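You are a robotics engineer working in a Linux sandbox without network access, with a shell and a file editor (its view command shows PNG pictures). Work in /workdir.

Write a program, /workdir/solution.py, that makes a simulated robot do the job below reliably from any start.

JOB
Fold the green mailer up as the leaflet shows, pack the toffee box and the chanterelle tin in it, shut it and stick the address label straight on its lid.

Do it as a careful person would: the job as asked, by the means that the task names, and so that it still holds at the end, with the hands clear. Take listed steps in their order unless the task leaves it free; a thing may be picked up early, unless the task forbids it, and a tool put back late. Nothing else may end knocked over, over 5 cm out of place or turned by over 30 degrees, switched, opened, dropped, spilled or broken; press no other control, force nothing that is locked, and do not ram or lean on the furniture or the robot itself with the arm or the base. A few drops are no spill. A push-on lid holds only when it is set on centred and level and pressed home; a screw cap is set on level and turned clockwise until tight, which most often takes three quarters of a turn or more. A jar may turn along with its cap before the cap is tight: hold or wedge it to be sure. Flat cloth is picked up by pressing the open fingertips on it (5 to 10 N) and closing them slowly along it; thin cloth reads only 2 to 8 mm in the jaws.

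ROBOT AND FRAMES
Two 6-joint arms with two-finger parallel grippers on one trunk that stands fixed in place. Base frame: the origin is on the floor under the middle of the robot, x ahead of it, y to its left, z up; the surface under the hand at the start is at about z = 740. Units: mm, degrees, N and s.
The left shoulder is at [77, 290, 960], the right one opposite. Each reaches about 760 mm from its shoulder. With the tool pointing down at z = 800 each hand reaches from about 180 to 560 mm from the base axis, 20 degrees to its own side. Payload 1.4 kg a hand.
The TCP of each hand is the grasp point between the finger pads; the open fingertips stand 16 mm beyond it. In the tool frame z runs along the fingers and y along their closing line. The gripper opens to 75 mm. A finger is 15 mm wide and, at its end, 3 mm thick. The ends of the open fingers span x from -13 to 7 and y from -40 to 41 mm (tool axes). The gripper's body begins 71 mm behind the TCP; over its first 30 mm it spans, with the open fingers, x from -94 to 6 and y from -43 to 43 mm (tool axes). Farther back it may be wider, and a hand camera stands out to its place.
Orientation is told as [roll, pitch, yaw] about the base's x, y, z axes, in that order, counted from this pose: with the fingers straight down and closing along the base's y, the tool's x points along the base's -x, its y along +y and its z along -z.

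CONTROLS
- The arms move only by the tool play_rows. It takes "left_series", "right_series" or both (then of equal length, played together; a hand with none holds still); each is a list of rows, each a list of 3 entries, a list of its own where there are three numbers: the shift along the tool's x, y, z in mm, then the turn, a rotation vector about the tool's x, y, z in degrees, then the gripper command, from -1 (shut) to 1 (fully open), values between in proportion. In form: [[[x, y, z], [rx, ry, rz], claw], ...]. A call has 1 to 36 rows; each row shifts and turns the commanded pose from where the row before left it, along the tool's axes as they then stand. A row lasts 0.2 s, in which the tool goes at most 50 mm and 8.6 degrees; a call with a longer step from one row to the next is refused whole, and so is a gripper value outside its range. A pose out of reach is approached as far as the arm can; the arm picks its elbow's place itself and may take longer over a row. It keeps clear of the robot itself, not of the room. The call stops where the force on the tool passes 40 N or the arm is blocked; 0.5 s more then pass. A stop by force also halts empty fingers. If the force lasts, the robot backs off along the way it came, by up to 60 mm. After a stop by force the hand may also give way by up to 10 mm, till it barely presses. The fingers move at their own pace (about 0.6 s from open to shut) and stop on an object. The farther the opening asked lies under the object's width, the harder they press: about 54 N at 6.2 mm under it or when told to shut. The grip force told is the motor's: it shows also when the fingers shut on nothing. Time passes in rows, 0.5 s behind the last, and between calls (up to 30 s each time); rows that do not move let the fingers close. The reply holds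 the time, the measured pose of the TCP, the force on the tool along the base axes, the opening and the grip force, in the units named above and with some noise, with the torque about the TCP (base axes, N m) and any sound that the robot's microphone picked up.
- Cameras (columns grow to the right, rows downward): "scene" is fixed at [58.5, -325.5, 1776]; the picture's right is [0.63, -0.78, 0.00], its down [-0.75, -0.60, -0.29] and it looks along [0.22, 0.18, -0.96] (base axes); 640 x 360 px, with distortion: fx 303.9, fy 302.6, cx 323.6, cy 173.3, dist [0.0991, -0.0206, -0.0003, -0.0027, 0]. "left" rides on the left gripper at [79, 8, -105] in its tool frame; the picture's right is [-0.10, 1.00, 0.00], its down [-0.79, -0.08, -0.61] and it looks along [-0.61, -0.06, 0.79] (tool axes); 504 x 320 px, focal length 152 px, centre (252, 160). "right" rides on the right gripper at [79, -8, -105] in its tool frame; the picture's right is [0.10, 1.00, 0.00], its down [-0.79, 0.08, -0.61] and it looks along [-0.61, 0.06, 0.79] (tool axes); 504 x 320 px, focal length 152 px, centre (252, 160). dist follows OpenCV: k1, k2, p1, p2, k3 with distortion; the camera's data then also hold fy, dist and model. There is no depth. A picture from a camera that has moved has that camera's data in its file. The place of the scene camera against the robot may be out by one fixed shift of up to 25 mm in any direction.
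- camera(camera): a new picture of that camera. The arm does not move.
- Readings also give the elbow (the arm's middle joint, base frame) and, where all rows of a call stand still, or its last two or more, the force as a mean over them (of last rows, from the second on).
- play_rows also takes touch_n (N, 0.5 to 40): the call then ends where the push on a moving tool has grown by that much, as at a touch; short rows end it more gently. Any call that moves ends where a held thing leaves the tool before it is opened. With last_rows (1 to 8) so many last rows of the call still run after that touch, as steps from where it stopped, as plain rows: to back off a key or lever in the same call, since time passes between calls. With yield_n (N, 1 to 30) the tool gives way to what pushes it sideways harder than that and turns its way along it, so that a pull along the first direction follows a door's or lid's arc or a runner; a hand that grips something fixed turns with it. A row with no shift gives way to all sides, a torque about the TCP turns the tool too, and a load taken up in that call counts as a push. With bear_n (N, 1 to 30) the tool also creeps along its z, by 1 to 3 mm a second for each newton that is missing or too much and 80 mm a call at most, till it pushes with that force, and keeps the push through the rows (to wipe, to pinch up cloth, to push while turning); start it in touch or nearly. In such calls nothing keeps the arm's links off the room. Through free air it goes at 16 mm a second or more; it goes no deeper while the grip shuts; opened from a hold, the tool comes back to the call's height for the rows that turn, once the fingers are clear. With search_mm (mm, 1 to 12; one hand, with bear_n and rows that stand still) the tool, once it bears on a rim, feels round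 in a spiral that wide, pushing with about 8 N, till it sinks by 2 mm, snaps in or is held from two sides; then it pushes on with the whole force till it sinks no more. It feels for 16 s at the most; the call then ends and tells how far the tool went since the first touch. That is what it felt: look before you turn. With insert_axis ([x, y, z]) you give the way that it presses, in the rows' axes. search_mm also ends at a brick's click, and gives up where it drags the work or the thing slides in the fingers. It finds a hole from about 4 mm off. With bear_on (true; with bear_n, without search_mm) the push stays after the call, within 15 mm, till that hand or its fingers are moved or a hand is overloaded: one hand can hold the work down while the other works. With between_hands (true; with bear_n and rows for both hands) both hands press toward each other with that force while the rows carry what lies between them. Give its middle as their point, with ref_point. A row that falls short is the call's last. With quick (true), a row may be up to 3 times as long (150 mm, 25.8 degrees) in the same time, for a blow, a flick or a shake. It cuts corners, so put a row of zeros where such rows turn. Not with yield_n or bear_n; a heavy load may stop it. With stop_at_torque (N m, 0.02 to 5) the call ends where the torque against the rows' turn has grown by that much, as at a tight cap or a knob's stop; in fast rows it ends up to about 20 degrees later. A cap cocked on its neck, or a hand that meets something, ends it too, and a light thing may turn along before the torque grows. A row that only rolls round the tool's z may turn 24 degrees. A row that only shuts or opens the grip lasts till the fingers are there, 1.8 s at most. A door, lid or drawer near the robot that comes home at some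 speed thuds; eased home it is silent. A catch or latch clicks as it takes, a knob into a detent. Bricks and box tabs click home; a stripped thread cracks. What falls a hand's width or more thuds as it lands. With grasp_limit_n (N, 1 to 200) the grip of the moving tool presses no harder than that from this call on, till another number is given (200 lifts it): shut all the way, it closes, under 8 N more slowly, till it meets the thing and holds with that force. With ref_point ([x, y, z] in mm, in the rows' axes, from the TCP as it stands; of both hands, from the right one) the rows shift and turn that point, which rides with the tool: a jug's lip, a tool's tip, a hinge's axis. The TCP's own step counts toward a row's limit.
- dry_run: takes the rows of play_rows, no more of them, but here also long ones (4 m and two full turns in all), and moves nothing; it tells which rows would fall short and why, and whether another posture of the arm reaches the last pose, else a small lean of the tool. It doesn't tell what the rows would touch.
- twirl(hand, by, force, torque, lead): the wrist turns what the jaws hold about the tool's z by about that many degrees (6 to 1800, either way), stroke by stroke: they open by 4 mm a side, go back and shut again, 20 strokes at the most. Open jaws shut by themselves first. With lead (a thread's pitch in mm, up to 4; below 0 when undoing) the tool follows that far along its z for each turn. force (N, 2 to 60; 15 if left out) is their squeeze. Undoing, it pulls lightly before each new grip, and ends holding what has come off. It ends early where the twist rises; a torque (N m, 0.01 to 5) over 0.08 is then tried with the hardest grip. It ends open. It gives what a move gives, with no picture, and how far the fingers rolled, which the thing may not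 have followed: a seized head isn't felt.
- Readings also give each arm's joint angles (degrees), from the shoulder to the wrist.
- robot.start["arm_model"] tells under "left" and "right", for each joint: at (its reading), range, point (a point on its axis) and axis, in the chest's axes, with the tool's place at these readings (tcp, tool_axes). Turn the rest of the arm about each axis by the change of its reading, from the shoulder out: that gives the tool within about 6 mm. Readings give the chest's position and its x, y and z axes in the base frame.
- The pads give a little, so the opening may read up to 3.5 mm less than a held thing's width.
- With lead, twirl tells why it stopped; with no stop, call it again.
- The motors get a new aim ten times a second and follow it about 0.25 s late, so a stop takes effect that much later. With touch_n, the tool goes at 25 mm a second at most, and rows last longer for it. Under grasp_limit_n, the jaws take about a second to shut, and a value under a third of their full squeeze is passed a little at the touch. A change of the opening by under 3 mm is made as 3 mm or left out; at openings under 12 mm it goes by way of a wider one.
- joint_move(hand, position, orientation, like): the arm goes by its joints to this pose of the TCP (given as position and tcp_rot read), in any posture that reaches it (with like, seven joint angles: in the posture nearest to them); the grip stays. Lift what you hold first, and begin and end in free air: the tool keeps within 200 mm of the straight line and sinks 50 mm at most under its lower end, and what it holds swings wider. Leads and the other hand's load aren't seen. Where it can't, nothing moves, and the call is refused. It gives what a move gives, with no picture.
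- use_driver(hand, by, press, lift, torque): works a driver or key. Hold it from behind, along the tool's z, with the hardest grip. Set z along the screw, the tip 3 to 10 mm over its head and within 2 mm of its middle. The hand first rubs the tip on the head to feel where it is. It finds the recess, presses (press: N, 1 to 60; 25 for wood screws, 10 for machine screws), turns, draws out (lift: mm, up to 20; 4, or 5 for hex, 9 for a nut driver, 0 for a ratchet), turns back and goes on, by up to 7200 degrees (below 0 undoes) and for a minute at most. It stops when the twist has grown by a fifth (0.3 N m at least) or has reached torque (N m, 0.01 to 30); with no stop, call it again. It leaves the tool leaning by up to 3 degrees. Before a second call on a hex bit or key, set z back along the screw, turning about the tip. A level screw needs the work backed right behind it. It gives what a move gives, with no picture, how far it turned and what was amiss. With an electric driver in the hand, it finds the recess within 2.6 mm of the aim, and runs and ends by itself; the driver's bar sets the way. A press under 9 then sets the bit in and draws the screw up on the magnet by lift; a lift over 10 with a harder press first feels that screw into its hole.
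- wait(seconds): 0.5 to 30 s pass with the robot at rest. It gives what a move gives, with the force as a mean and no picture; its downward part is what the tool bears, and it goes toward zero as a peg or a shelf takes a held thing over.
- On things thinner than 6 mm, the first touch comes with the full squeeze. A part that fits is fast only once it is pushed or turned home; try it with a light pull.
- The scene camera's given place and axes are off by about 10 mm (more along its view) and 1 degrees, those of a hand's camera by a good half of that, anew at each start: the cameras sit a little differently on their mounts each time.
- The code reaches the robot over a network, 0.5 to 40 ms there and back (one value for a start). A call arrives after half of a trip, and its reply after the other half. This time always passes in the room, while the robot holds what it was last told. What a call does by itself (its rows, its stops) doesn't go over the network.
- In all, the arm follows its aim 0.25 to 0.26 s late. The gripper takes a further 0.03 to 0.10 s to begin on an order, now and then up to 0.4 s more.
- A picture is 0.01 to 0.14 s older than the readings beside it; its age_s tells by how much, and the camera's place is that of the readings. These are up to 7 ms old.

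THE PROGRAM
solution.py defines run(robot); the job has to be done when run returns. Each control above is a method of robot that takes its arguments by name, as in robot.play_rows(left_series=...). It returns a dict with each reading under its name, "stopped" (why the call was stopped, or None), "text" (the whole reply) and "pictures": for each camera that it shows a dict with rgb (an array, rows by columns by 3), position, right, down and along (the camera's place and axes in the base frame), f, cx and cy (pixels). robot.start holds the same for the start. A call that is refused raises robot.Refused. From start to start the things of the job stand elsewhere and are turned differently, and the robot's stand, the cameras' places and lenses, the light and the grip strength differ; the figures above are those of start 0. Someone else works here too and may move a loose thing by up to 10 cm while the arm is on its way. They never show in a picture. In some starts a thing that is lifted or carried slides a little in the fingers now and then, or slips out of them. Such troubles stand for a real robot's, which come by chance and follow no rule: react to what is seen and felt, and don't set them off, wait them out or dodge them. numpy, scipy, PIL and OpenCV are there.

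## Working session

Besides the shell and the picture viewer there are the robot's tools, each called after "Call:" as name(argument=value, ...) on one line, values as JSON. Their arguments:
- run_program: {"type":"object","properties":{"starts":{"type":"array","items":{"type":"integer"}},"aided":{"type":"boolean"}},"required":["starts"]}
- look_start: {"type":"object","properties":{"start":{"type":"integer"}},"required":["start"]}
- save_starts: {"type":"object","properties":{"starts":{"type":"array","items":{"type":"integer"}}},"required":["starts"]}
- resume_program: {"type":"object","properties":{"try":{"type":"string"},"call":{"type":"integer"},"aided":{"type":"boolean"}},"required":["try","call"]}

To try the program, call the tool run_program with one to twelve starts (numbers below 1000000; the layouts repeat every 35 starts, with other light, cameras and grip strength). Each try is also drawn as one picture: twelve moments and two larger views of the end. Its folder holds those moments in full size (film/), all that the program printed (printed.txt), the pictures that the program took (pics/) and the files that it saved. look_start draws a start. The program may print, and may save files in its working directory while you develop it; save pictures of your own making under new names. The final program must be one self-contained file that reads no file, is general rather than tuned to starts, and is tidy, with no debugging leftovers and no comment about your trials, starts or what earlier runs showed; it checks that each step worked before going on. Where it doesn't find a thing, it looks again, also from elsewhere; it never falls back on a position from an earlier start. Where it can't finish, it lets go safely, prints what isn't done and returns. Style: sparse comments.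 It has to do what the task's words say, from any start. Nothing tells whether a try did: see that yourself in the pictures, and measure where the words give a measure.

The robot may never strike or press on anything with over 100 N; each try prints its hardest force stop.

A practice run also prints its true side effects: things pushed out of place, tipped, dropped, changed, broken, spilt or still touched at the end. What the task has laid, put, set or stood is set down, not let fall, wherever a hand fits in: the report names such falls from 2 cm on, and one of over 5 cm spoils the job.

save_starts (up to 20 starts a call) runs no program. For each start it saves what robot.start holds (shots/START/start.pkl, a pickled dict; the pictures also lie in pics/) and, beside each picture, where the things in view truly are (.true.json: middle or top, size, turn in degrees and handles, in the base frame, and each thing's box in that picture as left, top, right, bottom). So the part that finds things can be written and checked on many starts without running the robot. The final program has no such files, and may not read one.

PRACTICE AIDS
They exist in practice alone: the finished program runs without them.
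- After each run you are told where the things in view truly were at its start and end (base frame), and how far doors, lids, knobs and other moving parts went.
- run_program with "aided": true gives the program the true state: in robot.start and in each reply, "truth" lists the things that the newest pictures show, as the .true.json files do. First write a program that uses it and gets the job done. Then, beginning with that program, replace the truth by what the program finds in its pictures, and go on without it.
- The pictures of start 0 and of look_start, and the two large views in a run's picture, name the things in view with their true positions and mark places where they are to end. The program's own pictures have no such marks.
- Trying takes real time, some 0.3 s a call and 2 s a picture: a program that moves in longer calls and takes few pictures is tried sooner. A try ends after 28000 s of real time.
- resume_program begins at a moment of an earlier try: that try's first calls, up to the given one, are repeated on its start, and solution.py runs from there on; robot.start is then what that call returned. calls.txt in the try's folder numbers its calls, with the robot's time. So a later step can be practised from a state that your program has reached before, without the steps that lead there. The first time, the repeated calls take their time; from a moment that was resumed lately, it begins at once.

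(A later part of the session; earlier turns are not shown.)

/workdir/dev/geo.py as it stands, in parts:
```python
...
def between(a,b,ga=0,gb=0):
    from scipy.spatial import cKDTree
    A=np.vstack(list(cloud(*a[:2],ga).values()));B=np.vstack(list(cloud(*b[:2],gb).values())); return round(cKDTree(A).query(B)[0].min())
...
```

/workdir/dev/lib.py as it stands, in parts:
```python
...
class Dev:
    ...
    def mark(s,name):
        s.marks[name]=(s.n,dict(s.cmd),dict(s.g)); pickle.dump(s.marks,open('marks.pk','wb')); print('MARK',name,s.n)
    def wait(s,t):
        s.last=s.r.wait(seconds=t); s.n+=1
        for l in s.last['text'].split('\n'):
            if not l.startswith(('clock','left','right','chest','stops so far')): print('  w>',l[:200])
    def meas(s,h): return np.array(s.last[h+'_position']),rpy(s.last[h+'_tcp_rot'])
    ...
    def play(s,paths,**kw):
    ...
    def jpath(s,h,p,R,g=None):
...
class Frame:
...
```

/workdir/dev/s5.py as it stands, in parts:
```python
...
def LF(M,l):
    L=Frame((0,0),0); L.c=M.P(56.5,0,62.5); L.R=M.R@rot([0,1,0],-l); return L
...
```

```bash
cd /workdir; cat dev/s4.py dev/s5.py dev/s6.py; cat solution.py
```

```text
exec(open('/workdir/dev/s3.py').read())
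def PF(d,h,M,at,o,gap,F=(0,0,0)):
    """at = tip of the inner finger"""
    m=V(1,SG[h],1); return W(d,h,M.P(*(V(*at)*m)),M.R@ori(h,*o),M.R@(V(*F)*m),gp(gap),TIP+V(0,-SG[h]*gap/2,0))
def side(d,h):
    H=OTHER[h]; M=MF(d); s=SG[h]; keep=(*d.cmd[H],-1)
    d.play({h:d.jpath(h,*PM(d,h,M,(0,250,40),(10,35,0)))})
    p,R=d.meas(H); r=rot(M.R[:,0],s*5); o=M.P(0,-s*93,0)
    mv(d,H,W(d,H,o+r@(p+R@TIP-o),r@R,(0,0,2)),step=5,ang=2); tm(d,H,M,'roll')
    mv(d,h,PM(d,h,M,(0,240,6),(10,35,0)),PM(d,h,M,(0,207,5),(10,35,0)),step=12); tm(d,h,M,'under')
    mv(d,H,keep,step=5,ang=2); M=MF(d)
    A=lambda th,o,N,r=105:PM(d,h,M,(0,93+r*cosd(th)+4*sind(th),r*sind(th)-4*cosd(th)),o,(0,-N*sind(th),N*cosd(th)))
    for ks in (((15,(10,35,0),1),(30,(10,40,0),1),(45,(15,50,0),1)),((60,(20,50,0),1),(75,(25,45,0),1),(90,(30,35,0),2))):
        mv(d,h,*[A(*k) for k in ks],step=15); tm(d,h,M,ks[-1][0])
    d.pic('scene','up'); d.mark('roll'+h); roll(d,h)
def roll(d,h):
    M=MF(d)
    B=lambda ph,lean,gap,N=3,r=42:PF(d,h,M,(0,89-r*sind(ph)+5*cosd(ph),61+r*cosd(ph)+5*sind(ph)),(30,lean,0),gap,(0,-N*cosd(ph),-N*sind(ph)))
    for ks in (((0,35,15),(5,33,30),(10,30,45),(15,27,60),(20,24,74),(30,20,74),(45,15,74)),((60,10,74),(75,5,74),(90,0,74),(100,0,74))):
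        mv(d,h,*[B(*k) for k in ks],step=8); tm(d,h,M,ks[-1][0])
    mv(d,h,*[PF(d,h,M,(0,u,z),(30,0,0),74,(0,0,-3)) for u,z in ((50,45),(53,32),(54,20))],step=8); tm(d,h,M)
    Q=lambda gap,z=20,F=0,u=89.5:PM(d,h,M,(0,u,z),(30,0,0),(0,0,-F),g=gp(gap))
    mv(d,h,Q(40)); d.mark('press'+h); press(d,h)
def press(d,h):
    M=MF(d)
    Q=lambda gap,z=20,F=0,u=89.5:PM(d,h,M,(0,u,z),(30,0,0),(0,0,-F),g=gp(gap))
    for gap in (24,18,14,0): mv(d,h,Q(gap)); tm(d,h,M)
    d.wait(1); mv(d,h,Q(40,20,0,89.5),step=5); o=(25,0,0); mv(d,h,PM(d,h,M,(-10,89.5,85),o,g=gp(40))); mv(d,h,PM(d,h,M,(-10,89.5,85),o));  tm(d,h,M,'off')
    mv(d,h,PM(d,h,M,(-10,89.5,64),o),step=8); mv(d,h,PM(d,h,M,(-10,89.5,64),o,(0,0,-20)),step=5); mv(d,h,PM(d,h,M,(-10,89.5,95),o)); tm(d,h,M)
    d.pic('scene','done'); d.mark('done'+h)
exec(open('/workdir/dev/s4.py').read())
def LF(M,l):
    L=Frame((0,0),0); L.c=M.P(56.5,0,62.5); L.R=M.R@rot([0,1,0],-l); return L
SIDE=(0,66,90)
def grab(d,h,M,l):
    L=LF(M,l)
    d.play({h:d.jpath(h,*PM(d,h,L,(10,150,60),(15,60,90),g=gp(70)))}); mv(d,h,PM(d,h,L,(10,110,50),(8,64,90),g=gp(70)),PM(d,h,L,(8,68,42),SIDE,g=gp(70)),PM(d,h,L,(0,68,42),SIDE,g=gp(30)),step=20); mv(d,h,PM(d,h,L,(0,68,42),SIDE)); tm(d,h,L,'grab')
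def swing(d,h,M,l0,l1,u=68):
    mv(d,h,*[PM(d,h,LF(M,l),(0,u,42),SIDE,(0,0,-2)) for l in np.linspace(l0,l1,8)[1:]],step=15,ang=5); tm(d,h,LF(M,l1),'swing')
def tuck(d,h,L):
    o=(5,12,90); B=lambda ph,r,gap,N=4,off=4:PF(d,h,L,(-r*sind(ph)+off*cosd(ph),30,110.5+r*cosd(ph)+off*sind(ph)),o,gap,(-N*cosd(ph),0,-N*sind(ph)))
    d.play({h:d.jpath(h,*PF(d,h,L,(25,40,185),o,60))})
    mv(d,h,B(-20,40,60,0),step=15)
    for ks in (((0,36,60),(20,36,60),(40,36,60),(60,36,60)),((80,36,60),(100,36,55),(120,36,48)),((140,36,38),),((160,36,24),),((175,36,8),)):
        mv(d,h,*[B(*k) for k in ks],step=10); tm(d,h,L,ks[-1][0])
    d.wait(6); mv(d,h,B(150,36,40,2),B(120,36,55,1),B(90,38,60,0),B(60,50,60,0),PF(d,h,L,(-20,60,170),o,60),step=12); tm(d,h,L,'off')
def wing(d,h,L):
    B=lambda ph,r,gap,N=4,off=4:PF(d,h,L,(-r*sind(ph)+off*cosd(ph),82.5+r*cosd(ph)+off*sind(ph),42),SIDE,gap,(-N*cosd(ph),-N*sind(ph),0))
    d.play({h:d.jpath(h,*PF(d,h,L,(25,165,75),SIDE,50))})
    mv(d,h,B(-30,36,50,0),step=15)
    for ks in (((0,32,50),(20,30,50),(40,28,50),(60,26,50)),((80,25,50),(100,25,48),(120,25,42)),((140,25,32),),((160,25,20),)):
        mv(d,h,*[B(*k) for k in ks],step=10); tm(d,h,L,ks[-1][0])
    mv(d,h,PM(d,h,L,(-1.5,58,42),SIDE)); d.wait(4); tm(d,h,L,'flat')
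def unwing(d,h,L):
    B=lambda ph,r,gap,N=0,off=4:PF(d,h,L,(-r*sind(ph)+off*cosd(ph),82.5+r*cosd(ph)+off*sind(ph),42),SIDE,gap,(-N*cosd(ph),-N*sind(ph),0))
    mv(d,h,B(150,25,30),B(120,25,45),B(90,25,50),PF(d,h,L,(-25,150,70),(10,60,90),50),step=12); tm(d,h,L,'off')
def flaps(d):
    M=MF(d); d.pic('scene'); l=-25; h='right'; H='left'
    mv(d,h,PM(d,h,M,(-10,190,130),(25,20,0))); N=Frame((390,-20),-90); mv(d,H,PM(d,H,N,(0,89.5,30),(30,0,0)),step=15); M=MF(d)
    grab(d,h,M,l)
    mv(d,H,(*d.meas(H),gp(40))); mv(d,H,PM(d,H,M,(-10,89.5,85),(30,0,0),g=gp(40)),PM(d,H,M,(-60,130,200),(30,10,45),g=gp(40)),step=15)
    swing(d,h,M,l,15); L=LF(M,15); d.pic('scene','held'); d.mark('held')
    tuck(d,H,L); d.pic('scene','tuck'); d.mark('tucked')
    wing(d,H,L); d.pic('scene','wing')
    mv(d,h,PM(d,h,L,(0,68,42),SIDE,g=gp(40))); mv(d,h,PM(d,h,L,(0,165,80),SIDE,g=gp(40)),step=15)
    wing(d,h,L); unwing(d,h,L); swing(d,H,M,15,-15,58); unwing(d,H,LF(M,-15)); d.pic('scene','flaps'); d.mark('flaps')
def arc(d,h,L,spec,phis,N,top=14,o=SIDE):
    """spec(phi) -> tip, tangent, gap in the frame L with u toward the hand"""
    m=V(1,SG[h],1); i=0; tries=0
    while i<len(phis):
        at,t,gap=spec(phis[i]); mv(d,h,PF(d,h,L,at,o,gap,N*t),step=10)
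        gm=d.last[h+'_finger_gap']; tip=tipM(d,h,L,TIP+V(0,-SG[h]*gm/2,0))*m; lag=(at-tip)@t
        tr=T(d); print(f'[{d.n}]',phis[i],'N %.1f lag %.1f'%(N,lag),(tip-at).round(),'gap',gm,{k:round(tr[k]) for k in('l','tf','llw','rlw') if k in tr},d.ang()[:24])
        N=float(np.clip(N+.5*lag,1,top)); tries+=1
        if lag<5 or tries>2: i+=1; tries=0
    return N
GAP=lambda ph,r:float(np.clip(r*sind(ph)+22 if ph>90 else 99,0,60)) if ph<165 else r*sind(ph)+8
def tuck(d,h,L):
    o=(5,12,90); r=40
    S=lambda ph,r=r,off=4:(V(-r*sind(ph)+off*cosd(ph),30,110.5+r*cosd(ph)+off*sind(ph)),V(-cosd(ph),0,-sind(ph)),GAP(ph,r))
    B=lambda ph,r=r,N=0:PF(d,h,L,S(ph,r)[0],o,60,N*S(ph)[1])
    d.play({h:d.jpath(h,*PF(d,h,L,(25,40,185),o,60))})
    mv(d,h,B(-20),step=15)
    arc(d,h,L,S,[10,30,50,70,90,110,130,150,170],7,o=o)
    d.wait(6); mv(d,h,B(150,r,2),B(120,r,1),B(90),B(60,50),PF(d,h,L,(-20,60,170),o,60),step=12); tm(d,h,L,'off')
def wing(d,h,L):
    def S(ph,off=4):
        r=np.interp(ph,[70,130],[38,28]); return V(-r*sind(ph)+off*cosd(ph),82.5+r*cosd(ph)+off*sind(ph),45),V(-cosd(ph),-sind(ph),0),GAP(ph,r)
    d.play({h:d.jpath(h,*PF(d,h,L,(25,165,75),SIDE,60))})
    mv(d,h,PF(d,h,L,S(-30)[0],SIDE,60),step=15)
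    arc(d,h,L,S,[10,30,50,70,90,110,130,150,165],7)
    mv(d,h,PM(d,h,L,(-1.5,56,45),SIDE)); d.wait(4); tm(d,h,L,'flat')
def flaps2(d):
    M=Frame((398,-25),-90); L=LF(M,15); h='right'; H='left'
    mv(d,h,PM(d,h,L,(0,68,42),SIDE,(0,0,-8)))
    tuck(d,H,L); d.pic('scene','tuck'); d.mark('tucked')
    wing(d,H,L); d.pic('scene','wing'); mv(d,H,PM(d,H,L,(-1.5,56,45),SIDE,(0,0,-8)))
    mv(d,h,PM(d,h,L,(0,68,42),SIDE,g=gp(40))); mv(d,h,PM(d,h,L,(0,165,80),SIDE,g=gp(40)),step=15)
    wing(d,h,L); unwing(d,h,L); swing(d,H,M,15,-15,58); unwing(d,H,LF(M,-15)); d.pic('scene','flaps'); d.mark('flaps')
exec(open('/workdir/dev/s5.py').read())
def thing(d,n): return [t for t in d.last['truth'] if t['name']==n][0]
def pack(d,M,name,z):
    h='left'; d.pic('scene'); t=thing(d,name); c=V(*t['centre']); best=None
    for tilt in(0,10,20,30,40):
        for yaw in(t['yaw'],t['yaw']+180,t['yaw']-180):
            R=rpy([0,-tilt,yaw]); m=min(d.kin[h].ik(c+V(0,0,dz)-R@TIP,R)[1] for dz in(0,70))
            if m>8 and best is None: best=tilt,R
    tilt,R=best; print(name,tilt,to_rpy(R)); at=V(c[0],c[1],745)
    d.jgo(h,*W(d,h,at+V(0,0,70),R,g=1)); mv(d,h,W(d,h,at,R,g=1),step=20); d.play({h:[W(d,h,at,R)]},grasp_limit_n=20); print('gap',d.last['left_finger_gap'])
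    mv(d,h,W(d,h,at+V(0,0,100),R)); o=(0,tilt,90)
    d.play({h:d.jpath(h,*PM(d,h,M,(-10,220,105),o))}); mv(d,h,PM(d,h,M,(0,0,90),o)); print('F',d.F(h)); mv(d,h,PM(d,h,M,(0,0,z+15),o),step=20); mv(d,h,PM(d,h,M,(0,0,z+5),o,(0,0,-2)),step=5)
    g=gp(t['size'][1]+10); mv(d,h,(*d.cmd[h][:2],g)); mv(d,h,PM(d,h,M,(0,0,90),o,g=g),PM(d,h,M,(-10,220,105),o,g=g),step=20); d.play({h:[(*d.cmd[h],g)]},grasp_limit_n=200); d.pic('scene'); print(thing(d,name),d.ang())
def fold(d,h,L,S,phis,N,o):
    mv(d,h,*[PF(d,h,L,S(p)[0],o,S(p)[2],np.interp(p,[-10,15,100,130],[0,N,N,N*.7])*S(p)[1]) for p in phis],step=10); tm(d,h,L,'fold')
def tuck(d,h,L):
    o=(5,12,90); r=40
    S=lambda ph,r=r,off=4:(V(-r*sind(ph)+off*cosd(ph),20,110.5+r*cosd(ph)+off*sind(ph)),V(-cosd(ph),0,-sind(ph)),GAP(ph,r))
    d.play({h:d.jpath(h,*PF(d,h,L,(30,30,180),o,60))})
    fold(d,h,L,S,range(-30,136,15),7.5,o)
    mv(d,h,PM(d,h,L,(-8,20,80),o,g=gp(28)),PM(d,h,L,(-1.5,20,76),o),step=6); d.wait(6); tm(d,h,L,'flat')
    B=lambda ph,r=r,N=0:PF(d,h,L,S(ph,r)[0],o,60,N*S(ph)[1])
    mv(d,h,PM(d,h,L,(-1.5,20,78),o,g=gp(60))); mv(d,h,B(120,r,1),B(90),B(60,50),PF(d,h,L,(-20,60,170),o,60),step=12); tm(d,h,L,'off')
def wing(d,h,L):
    def S(ph,off=4):
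        r=np.interp(ph,[70,130],[38,28]); return V(-r*sind(ph)+off*cosd(ph),82.5+r*cosd(ph)+off*sind(ph),43),V(-cosd(ph),-sind(ph),0),GAP(ph,r)
    d.play({h:d.jpath(h,*PF(d,h,L,(40,160,70),SIDE,50))}); mv(d,h,PF(d,h,L,(38,118,43),SIDE,50),step=15)
    fold(d,h,L,S,range(-15,136,15),5,SIDE)
    mv(d,h,PM(d,h,L,(-6,60,43),SIDE,g=gp(24)),PM(d,h,L,(-1.5,57,43),SIDE),step=6); d.wait(3); tm(d,h,L,'flat')
def flaps(d):
    M=MF(d); l=-25; h='right'; H='left'
    mv(d,H,PM(d,H,M,(-60,150,200),(20,10,45),g=gp(40)))
    grab(d,h,M,l); M=MF(d); swing(d,h,M,l,15); M=MF(d); L=LF(M,15); mv(d,h,PM(d,h,L,(0,68,42),SIDE,(0,0,-8))); d.mark('held')
    tuck(d,H,L); wing(d,H,L); mv(d,H,PM(d,H,L,(-1.5,57,43),SIDE,(0,0,-8)))
    mv(d,h,PM(d,h,L,(0,68,42),SIDE,g=gp(40))); mv(d,h,PM(d,h,L,(0,165,80),SIDE,g=gp(40)),step=15); tm(d,H,L)
    wing(d,h,L); unwing(d,h,L); unwing(d,H,L); d.pic('scene','flaps'); d.mark('flaps')
def shut(d):
    M=MF(d); H='left'; h='right'
    d.play({H:d.jpath(H,*PM(d,H,M,(-85,40,70),(15,45,90))),h:d.jpath(h,*PM(d,h,M,(90,130,170),(15,55,45)))}); mv(d,H,PM(d,H,M,(-63,10,35),(15,45,90)),step=15)
    A=lambda l,N:(lambda L:W(d,h,L.P(4,-10,90),M.R@ori(h,10,np.interp(l,[0,80],[55,35]),np.interp(l,[0,80],[45,0])),L.R@V(-N,0,0)))(LF(M,l))
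    mv(d,h,A(-15,0),step=20)
    for l in(10,30,45,55,62,70,78,85,90): mv(d,h,A(l,3),step=10); tm(d,h,M,l)
    mv(d,h,A(90,10),step=5); d.wait(3); tm(d,h,M); mv(d,h,up(d,h,100),step=10); mv(d,H,PM(d,H,M,(-85,140,120),(15,45,90))); d.wait(10); d.pic('scene','shut'); tm(d,h,M); d.mark('shut')
def shut(d):
    M=MF(d); H='left'; h='right'
    mv(d,H,PM(d,H,M,(-20,230,130),(15,45,90)))
    def A(l,gap,pitch,N=0,off=1.5,s=75):
        L=LF(M,l); return W(d,h,L.P(off,0,s),M.R@ori(h,pitch,0,90),L.R@V(-N,0,0),gp(gap),TIP+V(0,SG[h]*gap/2,0))
    mv(d,h,PM(d,h,M,(10,170,170),(10,40,90),g=1),PM(d,h,M,(10,0,205),(8,0,90),g=1)); mv(d,h,A(5,75,3),step=15); tm(d,h,M)
    for k in((20,70,5,1),(35,55,10,2),(48,40,15,3),(56,37,15,3),(62,36,15,3),(69,36,15,3),(71,60,8,3),(80,75,5,4),(88,75,5,4),(90,75,5,8),(90,75,5,16)): mv(d,h,A(*k),step=8); tm(d,h,M,k[0])
    d.wait(3); mv(d,h,up(d,h,100),step=10); tm(d,h,M); d.wait(20); d.pic('scene','shut'); tm(d,h,M); d.mark('shut')
exec(open('/workdir/dev/s6.py').read())
def run(robot):
    d=Dev(robot,(53,'flaps')); shut(d)
```

```bash
cd /workdir; cat dev/vis.py; cat dev/view.py; ls runs/053_start10 runs/053_start10/pics | head -60; python3 -c "
import json;d=json.load(open('shots/10/pics/000_scene.true.json'));print(json.dumps(d)[:5000])"
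```

```text
exec(open('/workdir/dev/geo.py').read())
from scipy.ndimage import map_coordinates
def border(poly,step=6):
    A=np.array(poly,float);B=np.roll(A,-1,0);P=[];D=[]
    for a,b in zip(A,B):
        L=np.linalg.norm(b-a);n=max(1,int(L/step));P.append(a+(b-a)*((np.arange(n)+.5)/n)[:,None]);D.append(np.tile((b-a)/L,(n,1)))
    return np.vstack(P),np.vstack(D)
def build():
    global EDGE
    EDGE={k:border(v[3]) for k,v in PAN.items()}
build()
def lift(P,z): return np.c_[P,np.full(len(P),z)]
class View:
    def __init__(s,pic):
        s.rgb=pic['rgb']; s.p=np.array(pic['position'],float); s.R=Rot.from_matrix(np.array([pic['right'],pic['down'],pic['along']]).T).as_matrix()
        s.f=pic['f']; s.c=V(pic['cx'],pic['cy'])-.5
        x=cv2.GaussianBlur(s.rgb.astype(np.float32),(0,0),.7)
        s.red=x[...,0]; s.green=np.log((x[...,1]+6)/(x[...,0]+6)); s.val=x.max(2)
        s.green-=np.median(s.green[s.red>np.percentile(s.red,75)])
    def px(s,P):
        Q=(P-s.p)@s.R; return Q[:,:2]/np.maximum(Q[:,2:],10)*s.f+s.c
    def at(s,im,q): return map_coordinates(im,[q[...,1],q[...,0]],order=1,cval=0)
def outline(v,Rm,cm,a):
    """border points of the card that lie on its silhouette: panel, point, direction in the picture"""
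    X=poses(a); H,W_=s=v.red.shape; mask=np.zeros((H*2,W_*2),np.uint8); w=lambda k,P,z:(lift(P,z)@X[k][0].T+X[k][1])@Rm.T+cm
    for k in PAN:
        q=v.px(np.vstack([w(k,np.array(PAN[k][3],float),z) for z in(-1.5,1.5)]))
        cv2.fillConvexPoly(mask,cv2.convexHull(np.clip((q+.25)*32,-2e5,2e5).astype(np.int32)),1,shift=4)
    out=[]
    for k,(P,D) in EDGE.items():
        q=[v.px(w(k,P,z)) for z in(-1.5,1.5)]; t=v.px(w(k,P+D,1.5))-q[1]; n=np.c_[t[:,1],-t[:,0]]; n/=np.linalg.norm(n,axis=1)[:,None]+1e-9
        c=v.px(w(k,P.mean(0)[None],0)); n*=np.sign(((q[1]-c)*n).sum(1))[:,None]
        top=((q[1]-q[0])*n).sum(1)>0; e=np.where(top[:,None],q[1],q[0])
        ok=(e>3).all(1)&(e<[W_-4,H-4]).all(1)
        for d in(1.2,2.5,4): ok&=v.at(mask,(e+n*d+.25)*2)==0
        ok&=v.at(mask,(e-n*2.5+.25)*2)>0
        if ok.any(): out.append((k,np.c_[P,np.where(top,1.5,-1.5)][ok],n[ok]))
    return out
def place(out,Rm,cm,a):
    X=poses(a); return np.vstack([(P@X[k][0].T+X[k][1]) for k,P,_ in out])@Rm.T+cm
def edges(v,q,n,N):
    t=np.arange(-N-3,N+3.01,.5); Q=q[:,None]+n[:,None]*t[None,:,None]
    r=v.at(v.red,Q); g=v.at(v.green,Q)
    sc=(r[:,8:-4]-r[:,4:-8])*(g[:,1:-11]>.33)*(g[:,11:-1]<.3)*(r[:,11:-1]>80); t=t[6:-6]
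    i=(np.minimum(sc,60)*np.exp(-.5*(t/N)**2)+sc*.02).argmax(1); k=np.arange(len(q))
    gr=np.maximum(r[:,7:-5]-r[:,5:-7],0)**2*(np.abs(t-t[i][:,None])<=2)
    return (gr*t).sum(1)/(gr.sum(1)+1e-6),sc[k,i]>20
def fit(v,state,x0,sig,reach=(14,10,7,5,3,2,2)):
    """state(x) -> (R, origin, angles) of the mailer"""
    x=np.array(x0,float); sig=np.array(sig,float)
    for N in reach:
        out=outline(v,*state(x))
        if not out: return x,0,9,None
        n=np.vstack([o[2] for o in out]); f=lambda x:v.px(place(out,*state(x))); q=f(x); d,ok=edges(v,q,n,N)
        J=np.array([((f(x+np.eye(len(x))[i]*.1)-q)*n).sum(1)/.1 for i in range(len(x))]).T; dx=np.zeros(len(x))
        for it in range(8):
            e=d-J@dx; w=ok/(1+(e/max(.5,N*.7*.7**it))**2)
            A=J.T@(J*w[:,None])+np.diag(4/sig**2); dx=np.linalg.solve(A,J.T@(w*d)-4*(x-x0)/sig**2)
        x+=dx
    v.dbg=(q,n,d,ok,e,out)
    return x,int((ok&(abs(e)<1)).sum()),float(np.sqrt((w*e*e).sum()/(w.sum()+1e-9))),np.linalg.inv(A)
def draw(v,Rm,cm,a,sc=2):
    im=cv2.resize(v.rgb[:,:,::-1],None,fx=sc,fy=sc,interpolation=cv2.INTER_CUBIC); X=poses(a)
    for k in PAN:
        q=v.px((lift(np.array(PAN[k][3],float),1.5)@X[k][0].T+X[k][1])@Rm.T+cm)
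        cv2.polylines(im,[np.clip(((q+.5)*sc-.5)*16,-1e5,1e5).astype(np.int32)],True,(255,0,255),1,cv2.LINE_AA,4)
    return im
import sys,glob,cv2,numpy as np,pickle
# usage: view.py run scale cols item... ; item = file prefix in pics/ or pkl name, optional @x0,y0,x1,y1
run=sys.argv[1]
d=sorted(glob.glob('/workdir/runs/*'))[-1] if run=='last' else glob.glob(f'/workdir/runs/{int(run):03d}_*')[0]
sc=float(sys.argv[2]);cols=int(sys.argv[3]);ims=[]
for it in sys.argv[4:]:
    crop=None
    if '@' in it: it,c=it.split('@');crop=[int(v) for v in c.split(',')]
    fs=sorted(glob.glob(f'{d}/{it}.pkl'),key=lambda f:__import__('os').path.getmtime(f)) or sorted(glob.glob(f'{d}/pics/{it}.png')) or sorted(glob.glob(f'{d}/{it}.png'))
    for f in fs:
        im=pickle.load(open(f,'rb'))['pic']['rgb'][:,:,::-1] if f.endswith('pkl') else cv2.imread(f)
        if crop: im=im[crop[1]:crop[3],crop[0]:crop[2]]
        im=cv2.resize(im,None,fx=sc,fy=sc,interpolation=cv2.INTER_CUBIC if sc>1 else cv2.INTER_AREA)
        cv2.putText(im,f.split('/')[-1][:-4],(3,14),0,0.5,(0,255,255),1); ims.append(im)
H=max(i.shape[0] for i in ims);W=max(i.shape[1] for i in ims)
out=np.zeros((H*((len(ims)+cols-1)//cols),W*cols,3),np.uint8)
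for k,i in enumerate(ims): out[k//cols*H:k//cols*H+i.shape[0],k%cols*W:k%cols*W+i.shape[1]]=i
cv2.imwrite('/tmp/a.png',out);print(d,len(ims),out.shape)
runs/053_start10:
calls.txt
film
film.png
flaps_scene.pkl
log.pk
marks.pk
pics
printed.txt
shut_scene.pkl
solution.py

runs/053_start10/pics:
170_scene.json
170_scene.png
171_scene.json
171_scene.png
177_scene.json
177_scene.png
190_scene.json
190_scene.png
191_scene.json
191_scene.png
204_scene.json
204_scene.png
235_scene.json
235_scene.png
254_scene.json
254_scene.png
{"time_s": 0.0, "things": [{"name": "green mailer", "centre": [448.0, 16.0, 741.0], "size": [186.0, 113.0, 3.0], "yaw": -179.0, "tilt": 0, "foot_top_z": [740.0, 743.0], "box": [290, 206, 373, 251]}, {"name": "toffee box", "centre": [595.0, 214.0, 749.0], "size": [110.0, 45.0, 18.0], "yaw": -37.0, "tilt": 0, "foot_top_z": [740.0, 758.0], "box": [222, 249, 265, 296]}, {"name": "green mailer inside", "top": [448.0, 12.0, 743.0], "size": [142.0, 86.0], "yaw": -179.0}, {"name": "chanterelle tin", "centre": [458.0, 313.0, 749.0], "size": [90.0, 52.0, 18.0], "yaw": -46.0, "tilt": 0, "foot_top_z": [740.0, 758.0], "box": [263, 302, 308, 358]}, {"name": "address label", "centre": [569.0, -438.0, 815.0], "size": [76.0, 114.0, 0.0], "yaw": -77.0, "tilt": 0, "foot_top_z": [814.0, 816.0], "box": [318, 113, 351, 125]}, {"name": "green mailer right back ear", "centre": [334.0, -70.0, 741.0], "handles": [[314.0, -67.0, 741.0]], "moves": "turns", "axis": [-0.01, 1.0, 0.0], "pivot": [359.0, -72.0, 741.0], "now": 0.0, "shut_open": [90.0, 0.0], "box": [372, 205, 394, 223]}, {"name": "green mailer right lid wing", "centre": [345.0, -158.0, 741.0], "handles": [[324.0, -169.0, 741.0]], "moves": "turns", "axis": [-0.01, 1.0, 0.0], "pivot": [367.0, -155.0, 741.0], "now": 0.0, "shut_open":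 [90.0, 0.0], "box": [373, 183, 396, 205]}, {"name": "green mailer right outer wall", "centre": [324.0, 15.0, 741.0], "moves": "turns", "axis": [-0.01, 1.0, 0.0], "pivot": [354.0, 15.0, 741.0], "now": -0.0, "shut_open": [90.0, 0.0], "box": [365, 219, 398, 257]}, {"name": "green mailer right wall top", "centre": [290.0, 15.0, 741.0], "moves": "turns", "axis": [-0.01, 1.0, 0.0], "pivot": [293.0, 15.0, 741.0], "now": -0.0, "shut_open": [90.0, 0.0], "box": [392, 224, 399, 257]}, {"name": "green mailer right inner wall", "centre": [256.0, 14.0, 741.0], "handles": [[234.0, 14.0, 741.0]], "moves": "turns", "axis": [-0.01, 1.0, 0.0], "pivot": [286.0, 15.0, 741.0], "now": -0.0, "shut_open": [90.0, 0.0], "box": [394, 225, 424, 261]}, {"name": "green mailer back wall", "centre": [448.0, -71.0, 741.0], "moves": "turns", "axis": [-1.0, -0.01, 0.0], "pivot": [448.0, -40.0, 741.0], "now": -0.0, "shut_open": [90.0, 0.0], "box": [306, 193, 376, 219]}, {"name": "green mailer lid", "centre": [449.0, -156.0, 741.0], "moves": "turns", "axis": [-1.0, -0.01, 0.0], "pivot": [449.0, -101.0, 741.0], "now": -0.0, "shut_open": [90.0, 0.0], "box": [315, 172, 379, 205]}, {"name": "green mailer right front ear", "centre": [332.0, 101.0, 741.0], "handles": [[312.0, 97.0, 741.0]], "moves": "turns", "axis": [-0.01, 1.0, 0.0], "pivot": [357.0, 103.0, 741.0], "now": -0.0, "shut_open": [90.0, 0.0], "box": [358, 251, 385, 272]}, {"name": "green mailer tuck flap", "centre": [450.0, -238.0, 741.0], "handles": [[450.0, -257.0, 741.0]], "moves": "turns", "axis": [-1.0, -0.01, 0.0], "pivot": [450.0, -211.0, 741.0], "now": -0.0, "shut_open": [90.0, 0.0], "box": [328, 164, 379, 182]}, {"name": "green mailer front wall", "centre": [447.0, 103.0, 741.0], "moves": "turns", "axis": [1.0, 0.01, 0.0], "pivot": [447.0, 73.0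, 741.0], "now": 0.0, "shut_open": [90.0, 0.0], "box": [283, 234, 364, 270]}, {"name": "green mailer left lid wing", "centre": [554.0, -156.0, 741.0], "handles": [[575.0, -167.0, 741.0]], "moves": "turns", "axis": [0.01, -1.0, 0.0], "pivot": [531.0, -153.0, 741.0], "now": 0.0, "shut_open": [90.0, 0.0], "box": [304, 174, 325, 193]}]}
```

```bash
cd /workdir; python3 /tmp/tab.py; cat /tmp/tab.py | head -30
```

```text
 0 [315, -50, 741]    -88 [186, 113, 3]  lid    2 [475, 174, 749]   -153 [110, 45, 18]  [362, 327, 749]      1 [90, 52, 18]   [268, -418, 815]  -113 [76, 114, 0]   [58, -325, 1776] 303 151.7 959
 1 [400, 17, 741]      14 [186, 113, 3]  lid  104 [461, 317, 749]    -91 [110, 45, 18]  [305, 362, 749]   -100 [90, 52, 18]   [240, -363, 815]  -107 [76, 114, 0]   [-529, -881, 2031] 493 151.7 960
 2 [548, -29, 741]    120 [186, 113, 3]  lid -150 [450, 341, 749]    -72 [110, 45, 18]  [338, 261, 749]   -165 [90, 52, 18]   [485, -396, 815]   -53 [76, 114, 0]   [229, -1068, 1532] 493 151.7 959
 3 [444, -81, 741]    -67 [186, 113, 3]  lid   23 [459, 329, 749]     -9 [110, 45, 18]  [511, 172, 749]   -112 [90, 52, 18]   [464, -414, 815]   -82 [76, 114, 0]   [79, -1312, 1891] 493 151.7 960
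 4 [455, 11, 741]    -105 [186, 113, 3]  lid  nan [608, 248, 749]   -173 [110, 45, 18]  [395, 333, 749]    -52 [90, 52, 18]   [598, -357, 815]   -74 [76, 114, 0]   [245, 714, 1924] 458 151.7 960
 5 [397, 9, 741]     -145 [186, 113, 3]  lid  -54 [573, 321, 749]     46 [110, 45, 18]  [404, 250, 749]   -150 [90, 52, 18]   [403, -365, 815]  -118 [76, 114, 0]   [295, 641, 1458] 404 151.7 960
 6 [507, 142, 741]   -164 [186, 113, 3]  lid  -74 [558, 404, 749]   -133 [110, 45, 18]  [369, 421, 749]   -119 [90, 52, 18]   [399, -291, 815]   -70 [76, 114, 0]   [192, -563, 1518] 350 151.7 960
 7 [465, -100, 741]   -86 [186, 113, 3]  lid    4 [620, 238, 749]    -25 [110, 45, 18]  [416, 262, 749]   -162 [90, 52, 18]   [392, -425, 815]  -105 [76, 114, 0]   [-119, 729, 1675] 493 151.7 960
 8 [393, 36, 741]    -130 [186, 113, 3]  lid  nan [516, 339, 749]    170 [110, 45, 18]  [362, 292, 749]    -56 [90, 52, 18]   [452, -413, 815]  -103 [76, 114, 0]   [341, -707, 1530] 409 151.7 960
 9 [406, 167, 741]    -58 [186, 113, 3]  lid   32 [448, 443, 749]   -116 [110, 45, 18]  [265, 455, 749]   -108 [90, 52, 18]   [361, -348, 815]   -53 [76, 114, 0]   [7, 897, 1854] 467 151.7 959
10 [448, 16, 741]    -179 [186, 113, 3]  lid  -90 [595, 214, 749]    -37 [110, 45, 18]  [458, 313, 749]    -46 [90, 52, 18]   [569, -438, 815]   -77 [76, 114, 0]   [271, 693, 1374] 362 151.7 960
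11 [368, -53, 741]   -170 [186, 113, 3]  lid  -79 [458, 122, 749]   -166 [110, 45, 18]  [310, 124, 749]   -162 [90, 52, 18]   [299, -443, 815]  -107 [76, 114, 0]   [190, 644, 1797] 493 151.7 960
12 [516, 137, 741]    165 [186, 113, 3]  lid -105 [545, 323, 749]   -148 [110, 45, 18]  [365, 365, 749]     71 [90, 52, 18]   [533, -354, 815]   -76 [76, 114, 0]   [441, 824, 1361] 377 151.7 960
13 [358, -89, 741]    -75 [186, 113, 3]  lid   15 [435, 302, 749]    -33 [110, 45, 18]  [321, 255, 749]     86 [90, 52, 18]   [394, -426, 815]   -70 [76, 114, 0]   [157, 664, 1355] 493 151.7 960
14 [463, 39, 741]     -13 [186, 113, 3]  lid   77 [394, 369, 749]     76 [110, 45, 18]  [461, 522, 749]    149 [90, 52, 18]   [345, -230, 815]   -74 [76, 114, 0]   [212, 1038, 1802] 493 151.7 960
15 [386, 220, 741]     42 [186, 113, 3]  lid  132 [600, 389, 749]    117 [110, 45, 18]  [447, 499, 749]    -53 [90, 52, 18]   [372, -274, 815]   -96 [76, 114, 0]   [91, 1129, 1574] 493 151.7 959
16 [571, 8, 741]       84 [186, 113, 3]  lid  174 [544, 350, 749]     96 [110, 45, 18]  [412, 383, 749]    139 [90, 52, 18]   [437, -359, 815]  -123 [76, 114, 0]   [378, -785, 1391] 392 151.7 960
17 [432, -74, 741]    118 [186, 113, 3]  lid -151 [501, 246, 749]     99 [110, 45, 18]  [377, 292, 749]     -5 [90, 52, 18]   [404, -374, 815]   -83 [76, 114, 0]   [233, -781, 1352] 480 151.7 960
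18 [512, 132, 741]     62 [186, 113, 3]  lid  153 [685, 481, 749]    -49 [110, 45, 18]  [531, 426, 749]     10 [90, 52, 18]   [614, -210, 815]   -65 [76, 114, 0]   [-572, 1454, 2230] 493 151.7 960
19 [389, 52, 741]    -116 [186, 113, 3]  lid  nan [443, 344, 749]    -28 [110, 45, 18]  [292, 285, 749]     68 [90, 52, 18]   [361, -477, 815]   -60 [76, 114, 0]   [17, -794, 1368] 402 151.7 960
20 [407, -102, 741]     0 [186, 113, 3]  lid   89 [441, 236, 749]    -38 [110, 45, 18]  [316, 350, 749]     84 [90, 52, 18]   [399, -331, 815]   -88 [76, 114, 0]   [235, -746, 1359] 493 151.7 960
21 [396, 48, 741]      93 [186, 113, 3]  lid -177 [487, 345, 749]    156 [110, 45, 18]  [318, 368, 749]     52 [90, 52, 18]   [234, -234, 815]   -96 [76, 114, 0]   [328, -690, 1412] 475 151.7 960
22 [460, -41, 742]    -87 [186, 113, 3]  lid  nan [387, 278, 749]    112 [110, 45, 18]  [277, 209, 749]     48 [90, 52, 18]   [337, -423, 815]   -93 [76, 114, 0]   [335, 508, 1592] 405 151.7 960
23 [393, -118, 741]  -104 [186, 113, 3]  lid  -13 [485, 296, 749]    -80 [110, 45, 18]  [368, 184, 749]     90 [90, 52, 18]   [516, -381, 815]  -119 [76, 114, 0]   [-113, 1096, 1905] 493 151.7 960
24 [354, -96, 741]    -92 [186, 113, 3]  lid   -2 [631, 183, 749]     -8 [110, 45, 18]  [513, 121, 749]     71 [90, 52, 18]   [553, -372, 815]   -72 [76, 114, 0]   [160, -569, 1574] 438 151.7 959
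25 [322, 131, 741]   -158 [186, 113, 3]  lid  -68 [463, 336, 749]    -64 [110, 45, 18]  [288, 382, 749]    -25 [90, 52, 18]   [314, -314, 815]  -106 [76, 114, 0]   [171, 805, 1372] 491 151.7 960
26 [401, 37, 741]    -155 [186, 113, 3]  lid  -65 [376, 330, 749]    -50 [110, 45, 18]  [258, 207, 749]     10 [90, 52, 18]   [405, -388, 815]   -52 [76, 114, 0]   [-584, -1604, 1990] 493 151.7 959
27 [511, 55, 741]      41 [186, 113, 3]  lid  132 [280, 425, 749]    -58 [110, 45, 18]  [380, 470, 749]    103 [90, 52, 18]   [398, -362, 815]  -126 [76, 114, 0]   [-90, 919, 1784] 493 151.7 960
28 [390, -7, 741]     -85 [186, 113, 3]  lid  nan [438, 402, 749]    180 [110, 45, 18]  [559, 314, 749]     11 [90, 52, 18]   [548, -293, 815]   -81 [76, 114, 0]   [394, -700, 1311] 419 151.7 959
29 [415, 198, 741]   -130 [186, 113, 3]  lid  nan [543, 460, 749]     -8 [110, 45, 18]  [374, 446, 749]   -122 [90, 52, 18]   [376, -217, 815]   -92 [76, 114, 0]   [-232, 1387, 1720] 493 151.7 960
30 [368, -82, 741]    -97 [186, 113, 3]  lid  nan [546, 130, 749]    142 [110, 45, 18]  [299, 189, 749]     34 [90, 52, 18]   [309, -405, 815]  -121 [76, 114, 0]   [72, -834, 1349] 477 151.7 960
31 [401, 155, 741]   -105 [186, 113, 3]  lid  -15 [585, 331, 749]   -172 [110, 45, 18]  [565, 503, 749]   -173 [90, 52, 18]   [538, -251, 815]   -90 [76, 114, 0]   [57, -1086, 1953] 493 151.7 960
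32 [478, 23, 741]      19 [186, 113, 3]  lid  109 [619, 305, 749]    179 [110, 45, 18]  [460, 387, 749]     93 [90, 52, 18]   [372, -348, 815]  -111 [76, 114, 0]   [294, -685, 1526] 365 151.7 960
33 [416, -94, 741]    -79 [186, 113, 3]  lid   11 [608, 235, 749]     98 [110, 45, 18]  [373, 217, 749]     54 [90, 52, 18]   [550, -446, 815]   -69 [76, 114, 0]   [347, -707, 1555] 354 151.7 960
34 [423, 106, 741]    -74 [186, 113, 3]  lid  nan [672, 307, 749]   -172 [110, 45, 18]  [517, 452, 749]    -31 [90, 52, 18]   [597, -203, 815]  -117 [76, 114, 0]   [295, 1029, 1689] 493 151.7 959
35 [315, -50, 741]    -88 [186, 113, 3]  lid    2 [475, 174, 749]   -153 [110, 45, 18]  [362, 327, 749]      1 [90, 52, 18]   [268, -418, 815]  -113 [76, 114, 0]   [302, -848, 1429] 474 151.7 960
36 [400, 17, 741]      14 [186, 113, 3]  lid  104 [461, 317, 749]    -91 [110, 45, 18]  [305, 362, 749]   -100 [90, 52, 18]   [240, -363, 815]  -107 [76, 114, 0]   [-202, 1638, 2215] 493 151.7 960
37 [548, -29, 741]    120 [186, 113, 3]  lid -150 [450, 341, 749]    -72 [110, 45, 18]  [338, 261, 749]   -165 [90, 52, 18]   [485, -396, 815]   -53 [76, 114, 0]   [108, -971, 1628] 493 151.7 960
70 [315, -50, 741]    -88 [186, 113, 3]  lid  nan [475, 174, 749]   -153 [110, 45, 18]  [362, 327, 749]      1 [90, 52, 18]   [268, -418, 815]  -113 [76, 114, 0]   [294, -634, 1661] 370 151.7 960
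71 [400, 17, 741]      14 [186, 113, 3]  lid  104 [461, 317, 749]    -91 [110, 45, 18]  [305, 362, 749]   -100 [90, 52, 18]   [240, -363, 815]  -107 [76, 114, 0]   [159, 712, 1454] 386 151.7 959
import pickle,json,glob,numpy as np,os
for st in sorted(int(x) for x in os.listdir('shots')):
    T={}
    for f in glob.glob(f'shots/{st}/pics/*.true.json'):
        for t in json.load(open(f))['things']: T[t['name']]=t
    s=pickle.load(open(f'shots/{st}/start.pkl','rb'))
    def g(n):
        t=T.get(n)
        return f"{str([int(v) for v in t['centre']]):17s}{t['yaw']:5.0f} {str([int(v) for v in t['size']]):14s}" if t else '-'*37
    m=T['green mailer']; b=T.get('green mailer back wall')
    ld=np.degrees(np.arctan2(b['centre'][1]-m['centre'][1],b['centre'][0]-m['centre'][0])) if b else np.nan
    print(f'{st:2d}',g('green mailer'),f'lid{ld:5.0f}',g('toffee box'),g('chanterelle tin'),g('address label'),[int(v) for v in s['pictures']['scene']['position']],int(s['pictures']['scene']['f']),s['pictures']['left']['f'],int(s['chest position'][2]))
```

```bash
cd /workdir; python3 dev/view.py 53 2 2 'flaps_scene@230,130,450,330' 'shut_scene@230,130,450,330'; tail -30 runs/053_start10/printed.txt | cut -c1-220
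```

```text
/workdir/runs/053_start10 2 (400, 880, 3)
gap 51.9
F [-5.3  6.4 -1.4]
{'name': 'chanterelle tin', 'centre': [398.0, -22.0, 770.0], 'size': [90.0, 52.0, 18.0], 'yaw': -87.0, 'tilt': 0, 'foot_top_z': [761.0, 779.0]} M[400, -22, 741] -87 t0 lfe=90 liw=92 low=90 lwt=88 rbe=-67 rfe=90 riw=99 rl
MARK packed 163
[167] grab r tip [-1. 69. 43.] F [-3. -1. -0.] gap 2.1 M[400, -23, 742] -87 t0 bw=88 fw=89 lwt=88 l=-23 rbe=-67 rfe=90 riw=99 rlw=-1 row=90 rwt=80 tf=10
[168] swing r tip [ 0. 69. 41.] F [3. 1. 2.] gap 2.1 M[400, -24, 742] -87 t0 bw=90 fw=89 l=16 rbe=-68 rfe=90 riw=99 rlw=-1 row=90 rwt=80 tf=10
MARK held 169
[171] fold l tip [ 3. 23. 87.] F [-0. -0.  5.] gap 49.8 M[402, -26, 742] -87 t0 bw=90 lwt=88 l=17 rbe=-69 rfe=90 riw=99 rlw=-1 row=90 rwt=80 tf=135
[173] flat l tip [-1. 20. 76.] F [-0.  3.  4.] gap 8.0 M[407, -27, 742] -86 t0 bw=90 lwt=88 l=20 rbe=-69 rfe=90 riw=99 rlw=-1 row=90 rwt=80 tf=168
[175] off l tip [ 12.  60. 169.] F [ 1. -2. -1.] gap 60.2 M[406, -26, 741] -87 t0 bw=90 fw=89 l=17 rbe=-69 rfe=90 riw=99 rlw=-1 row=90 rwt=80 tf=100
[178] fold l tip [ 4. 65. 43.] F [-2.  4.  1.] gap 42.2 M[404, -26, 742] -87 t0 liw=92 llw=126 low=90 lwt=88 l=16 rbe=-69 riw=99 rlw=-1 row=90 rwt=80 tf=100
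[180] flat l tip [ 1. 60. 39.] F [-2.  6.  3.] gap 4.2 M[403, -28, 741] -86 t0 liw=92 llw=172 low=90 lwt=88 l=16 rbe=-70 riw=99 rlw=1 row=90 rwt=80 tf=100
[183]  l tip [ 2. 61. 37.] F [-1.  2.  6.] gap 3.9 M[408, -30, 741] -83 t0 bw=91 lfe=90 liw=92 llw=172 low=90 lwt=88 l=15 rlw=1 row=90 rwt=80 tf=100
[186] fold r tip [ 3. 66. 46.] F [-5.  1.  3.] gap 42.0 M[406, -32, 742] -83 t0 liw=92 llw=172 low=90 lwt=88 l=14 rbe=-70 riw=96 rlw=134 row=90 rwt=83 tf=100
[188] flat r tip [ 5. 62. 43.] F [3. 8. 5.] gap 6.7 M[406, -30, 742] -84 t0 liw=92 llw=172 low=90 lwt=88 l=15 rbe=-70 riw=96 rlw=172 row=90 rwt=83 tf=100
[189] off r tip [ -1. 154.  73.] F [ 3.  1. -3.] gap 50.2 M[406, -30, 741] -84 t0 bw=91 lfe=90 liw=92 llw=172 low=90 lwt=88 l=15 rlw=99 row=90 rwt=83 tf=98
[190] off l tip [ -1. 149.  68.] F [ 4. -1. -2.] gap 49.9 M[406, -30, 741] -83 t0 lfe=90 liw=92 llw=104 low=90 lwt=88 rbe=-70 rfe=90 riw=96 rlw=99 row=90 rwt=83
MARK flaps 191
[195] 10 r tip [ 35.  12. 149.] F [ 2.  1. -0.] gap 0.0 M[401, -32, 742] -86 t0 fw=90 lfe=90 liw=92 llw=103 low=90 lwt=88 l=14 rfe=90 rlw=99 rwt=83 tf=98
[196] 30 r tip [  9.  13. 140.] F [-4.  0.  1.] gap 0.0 M[400, -33, 741] -87 t0 fw=90 lfe=90 liw=92 llw=103 low=90 lwt=88 l=31 rfe=90 rlw=99 rwt=83 tf=98
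[197] 45 r tip [ -3.  14. 126.] F [1. 2. 1.] gap 0.0 M[394, -41, 741] -95 t0 bw=91 fw=90 lfe=90 liw=92 llw=103 low=90 lwt=88 l=39 rlw=99 rwt=83 tf=98
[198] 55 r tip [-15.  13. 115.] F [6. 1. 1.] gap 0.0 M[393, -43, 741] -96 t0 bw=91 fw=90 lfe=90 liw=92 llw=103 low=90 lwt=88 l=51 rlw=99 rwt=83 tf=99
[199] 62 r tip [-22.  14. 107.] F [ 7. -1.  1.] gap 0.0 M[393, -43, 741] -96 t0 bw=91 fw=90 lfe=90 liw=92 llw=103 low=90 lwt=88 l=59 rlw=99 rwt=83 tf=100
[200] 70 r tip [-17.  10. 101.] F [3. 1. 8.] gap 0.0 M[393, -43, 741] -96 t0 bw=91 fw=90 lfe=90 liw=92 llw=103 low=90 lwt=88 l=60 rlw=99 rwt=83 tf=100
[201] 78 r tip [-10.   6.  95.] F [ 2.  3. 11.] gap 0.0 M[393, -43, 741] -96 t0 bw=91 fw=90 lfe=90 liw=92 llw=103 low=90 lwt=88 l=60 rlw=99 rwt=83 tf=100
[202] 85 r tip [-2.  3. 90.] F [ 5.  1. 13.] gap 0.0 M[393, -43, 741] -96 t0 bw=91 fw=90 lfe=90 liw=92 llw=103 low=90 lwt=88 l=60 rlw=99 rwt=83 tf=100
[203] 90 r tip [ 2.  1. 85.] F [ 5.  3. 15.] gap 0.0 M[393, -43, 741] -96 t0 bw=91 fw=90 lfe=90 liw=92 llw=103 low=90 lwt=88 l=60 rlw=99 rwt=83 tf=100
[205]  r tip [ 7.  3. 81.] F [ 5.  2. 16.] gap 0.0 M[393, -43, 741] -96 t0 bw=91 fw=90 lfe=90 liw=92 llw=103 low=90 lwt=88 l=60 rlw=99 rwt=83 tf=100
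[209]  r tip [  6.   4. 180.] F [ 1. -0.  0.] gap 0.0 M[394, -42, 741] -97 t0 bw=91 fw=90 lfe=90 liw=92 llw=103 low=90 lwt=88 l=31 rlw=99 rwt=83 tf=100
MARK shut 209
```

View /tmp/a.png

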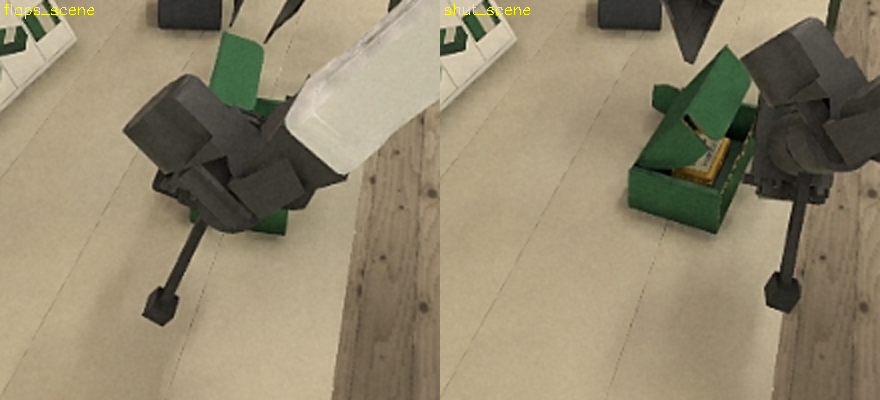

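```bash
cd /workdir; cat >> dev/s6.py <<'E'
def shut(d,dry=0):
    M=Frame((406,-30),-83) if dry else MF(d); H='left'; h='right'; o=(25,25,90)
    G=lambda v,u,z,gap:PM(d,H,M,(v,u,z),o,g=gp(gap))
    A=lambda l,N:(lambda L:W(d,h,L.P(4,0,85),M.R@ori(h,np.interp(l,[0,60],[5,0]),np.interp(l,[0,80],[55,45]),np.interp(l,[0,80],[45,20])),L.R@V(-N,0,0)))(LF(M,l))
    d.play({H:d.jpath(H,*G(-85,60,120,40)),h:d.jpath(h,*PM(d,h,M,(90,130,170),(15,55,45)))}); mv(d,H,G(-65,25,85,36),G(-54,20,50,36),step=15); mv(d,H,G(-53,20,50,12)); tm(d,H,M,'straddle')
    mv(d,h,A(-15,0),step=20)
    for l in(10,30,45,55,62,70): mv(d,h,A(l,3),step=10); tm(d,h,M,l)
    print(between(d.meas(H),d.meas(h),12,0)); d.pic('scene','in')
    mv(d,H,G(-70,35,85,12),G(-95,80,120,12),step=10); tm(d,h,M,'out')
    for l in(78,85,90): mv(d,h,A(l,3),step=10); tm(d,h,M,l)
    mv(d,h,A(90,12),step=5); d.wait(3); tm(d,h,M); mv(d,h,up(d,h,100),step=10); mv(d,H,PM(d,H,M,(-85,140,120),(15,45,90))); d.wait(10); d.pic('scene','shut'); tm(d,h,M); d.mark('shut')
E
cat > /tmp/k.py <<'E'
exec(open('/workdir/dev/s6.py').read())
M=Frame((406,-30),-88); a=dict(fw=90,bw=90,low=90,row=90,lwt=90,rwt=90,liw=90,riw=90,lfe=90,rfe=90,lbe=90,rbe=90,llw=100,rlw=100,tf=105)
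for l in (0,30,45,55,62,70):
    a['l']=l
    o=chk(M,a,'left',(-53,20,50),M.R@ori('left',25,25,90),12,skip=('fw',))
    L=LF(M,l); at=M.R.T@(L.P(4,0,85)-M.c)
    chk(M,a,'right',at,M.R@ori('right',np.interp(l,[0,60],[5,0]),np.interp(l,[0,80],[55,45]),np.interp(l,[0,80],[45,20])),0,other=o,tag=l)
E
python3 /tmp/k.py
```

```text
 l [-53.  20.  50.] ik 53 J3 {} 
0 r [ 61.  -0. 148.] ik 37 J5 {'tip:l': -1, 'tip:tf': 13, 'fing:l': -1, 'fing:tf': -1, 'plate:l': 8, 'plate:tf': 8} hands 79
 l [-53.  20.  50.] ik 53 J3 {'fing:tf': 13, 'plate:tf': 8} 
30 r [ 17.  -0. 138.] ik 41 J5 {'tip:l': -1, 'fing:l': 0, 'fing:tf': 4} hands 47
 l [-53.  20.  50.] ik 53 J3 {'fing:tf': 2, 'plate:tf': 9} 
45 r [ -1.  -0. 125.] ik 43 J5 {'tip:l': -1, 'fing:l': 3, 'fing:tf': 11} hands 30
 l [-53.  20.  50.] ik 53 J3 {'tip:tf': 11, 'fing:tf': -1, 'plate:l': 6, 'plate:tf': 6} 
55 r [-11.  -0. 115.] ik 44 J5 {'tip:l': -1, 'fing:l': 3, 'fing:tf': 14} hands 19
 l [-53.  20.  50.] ik 53 J3 {'tip:tf': 0, 'fing:l': 8, 'fing:tf': -1, 'plate:l': 13, 'plate:tf': 13} 
62 r [-17.  -0. 106.] ik 44 J5 {'tip:l': -1, 'fing:l': 4} hands 11
 l [-53.  20.  50.] ik 53 J3 {'tip:tf': -1, 'fing:l': 2, 'fing:tf': -1} 
70 r [-22.  -0.  95.] ik 45 J5 {'tip:l': -1, 'fing:l': 5} hands 5
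```

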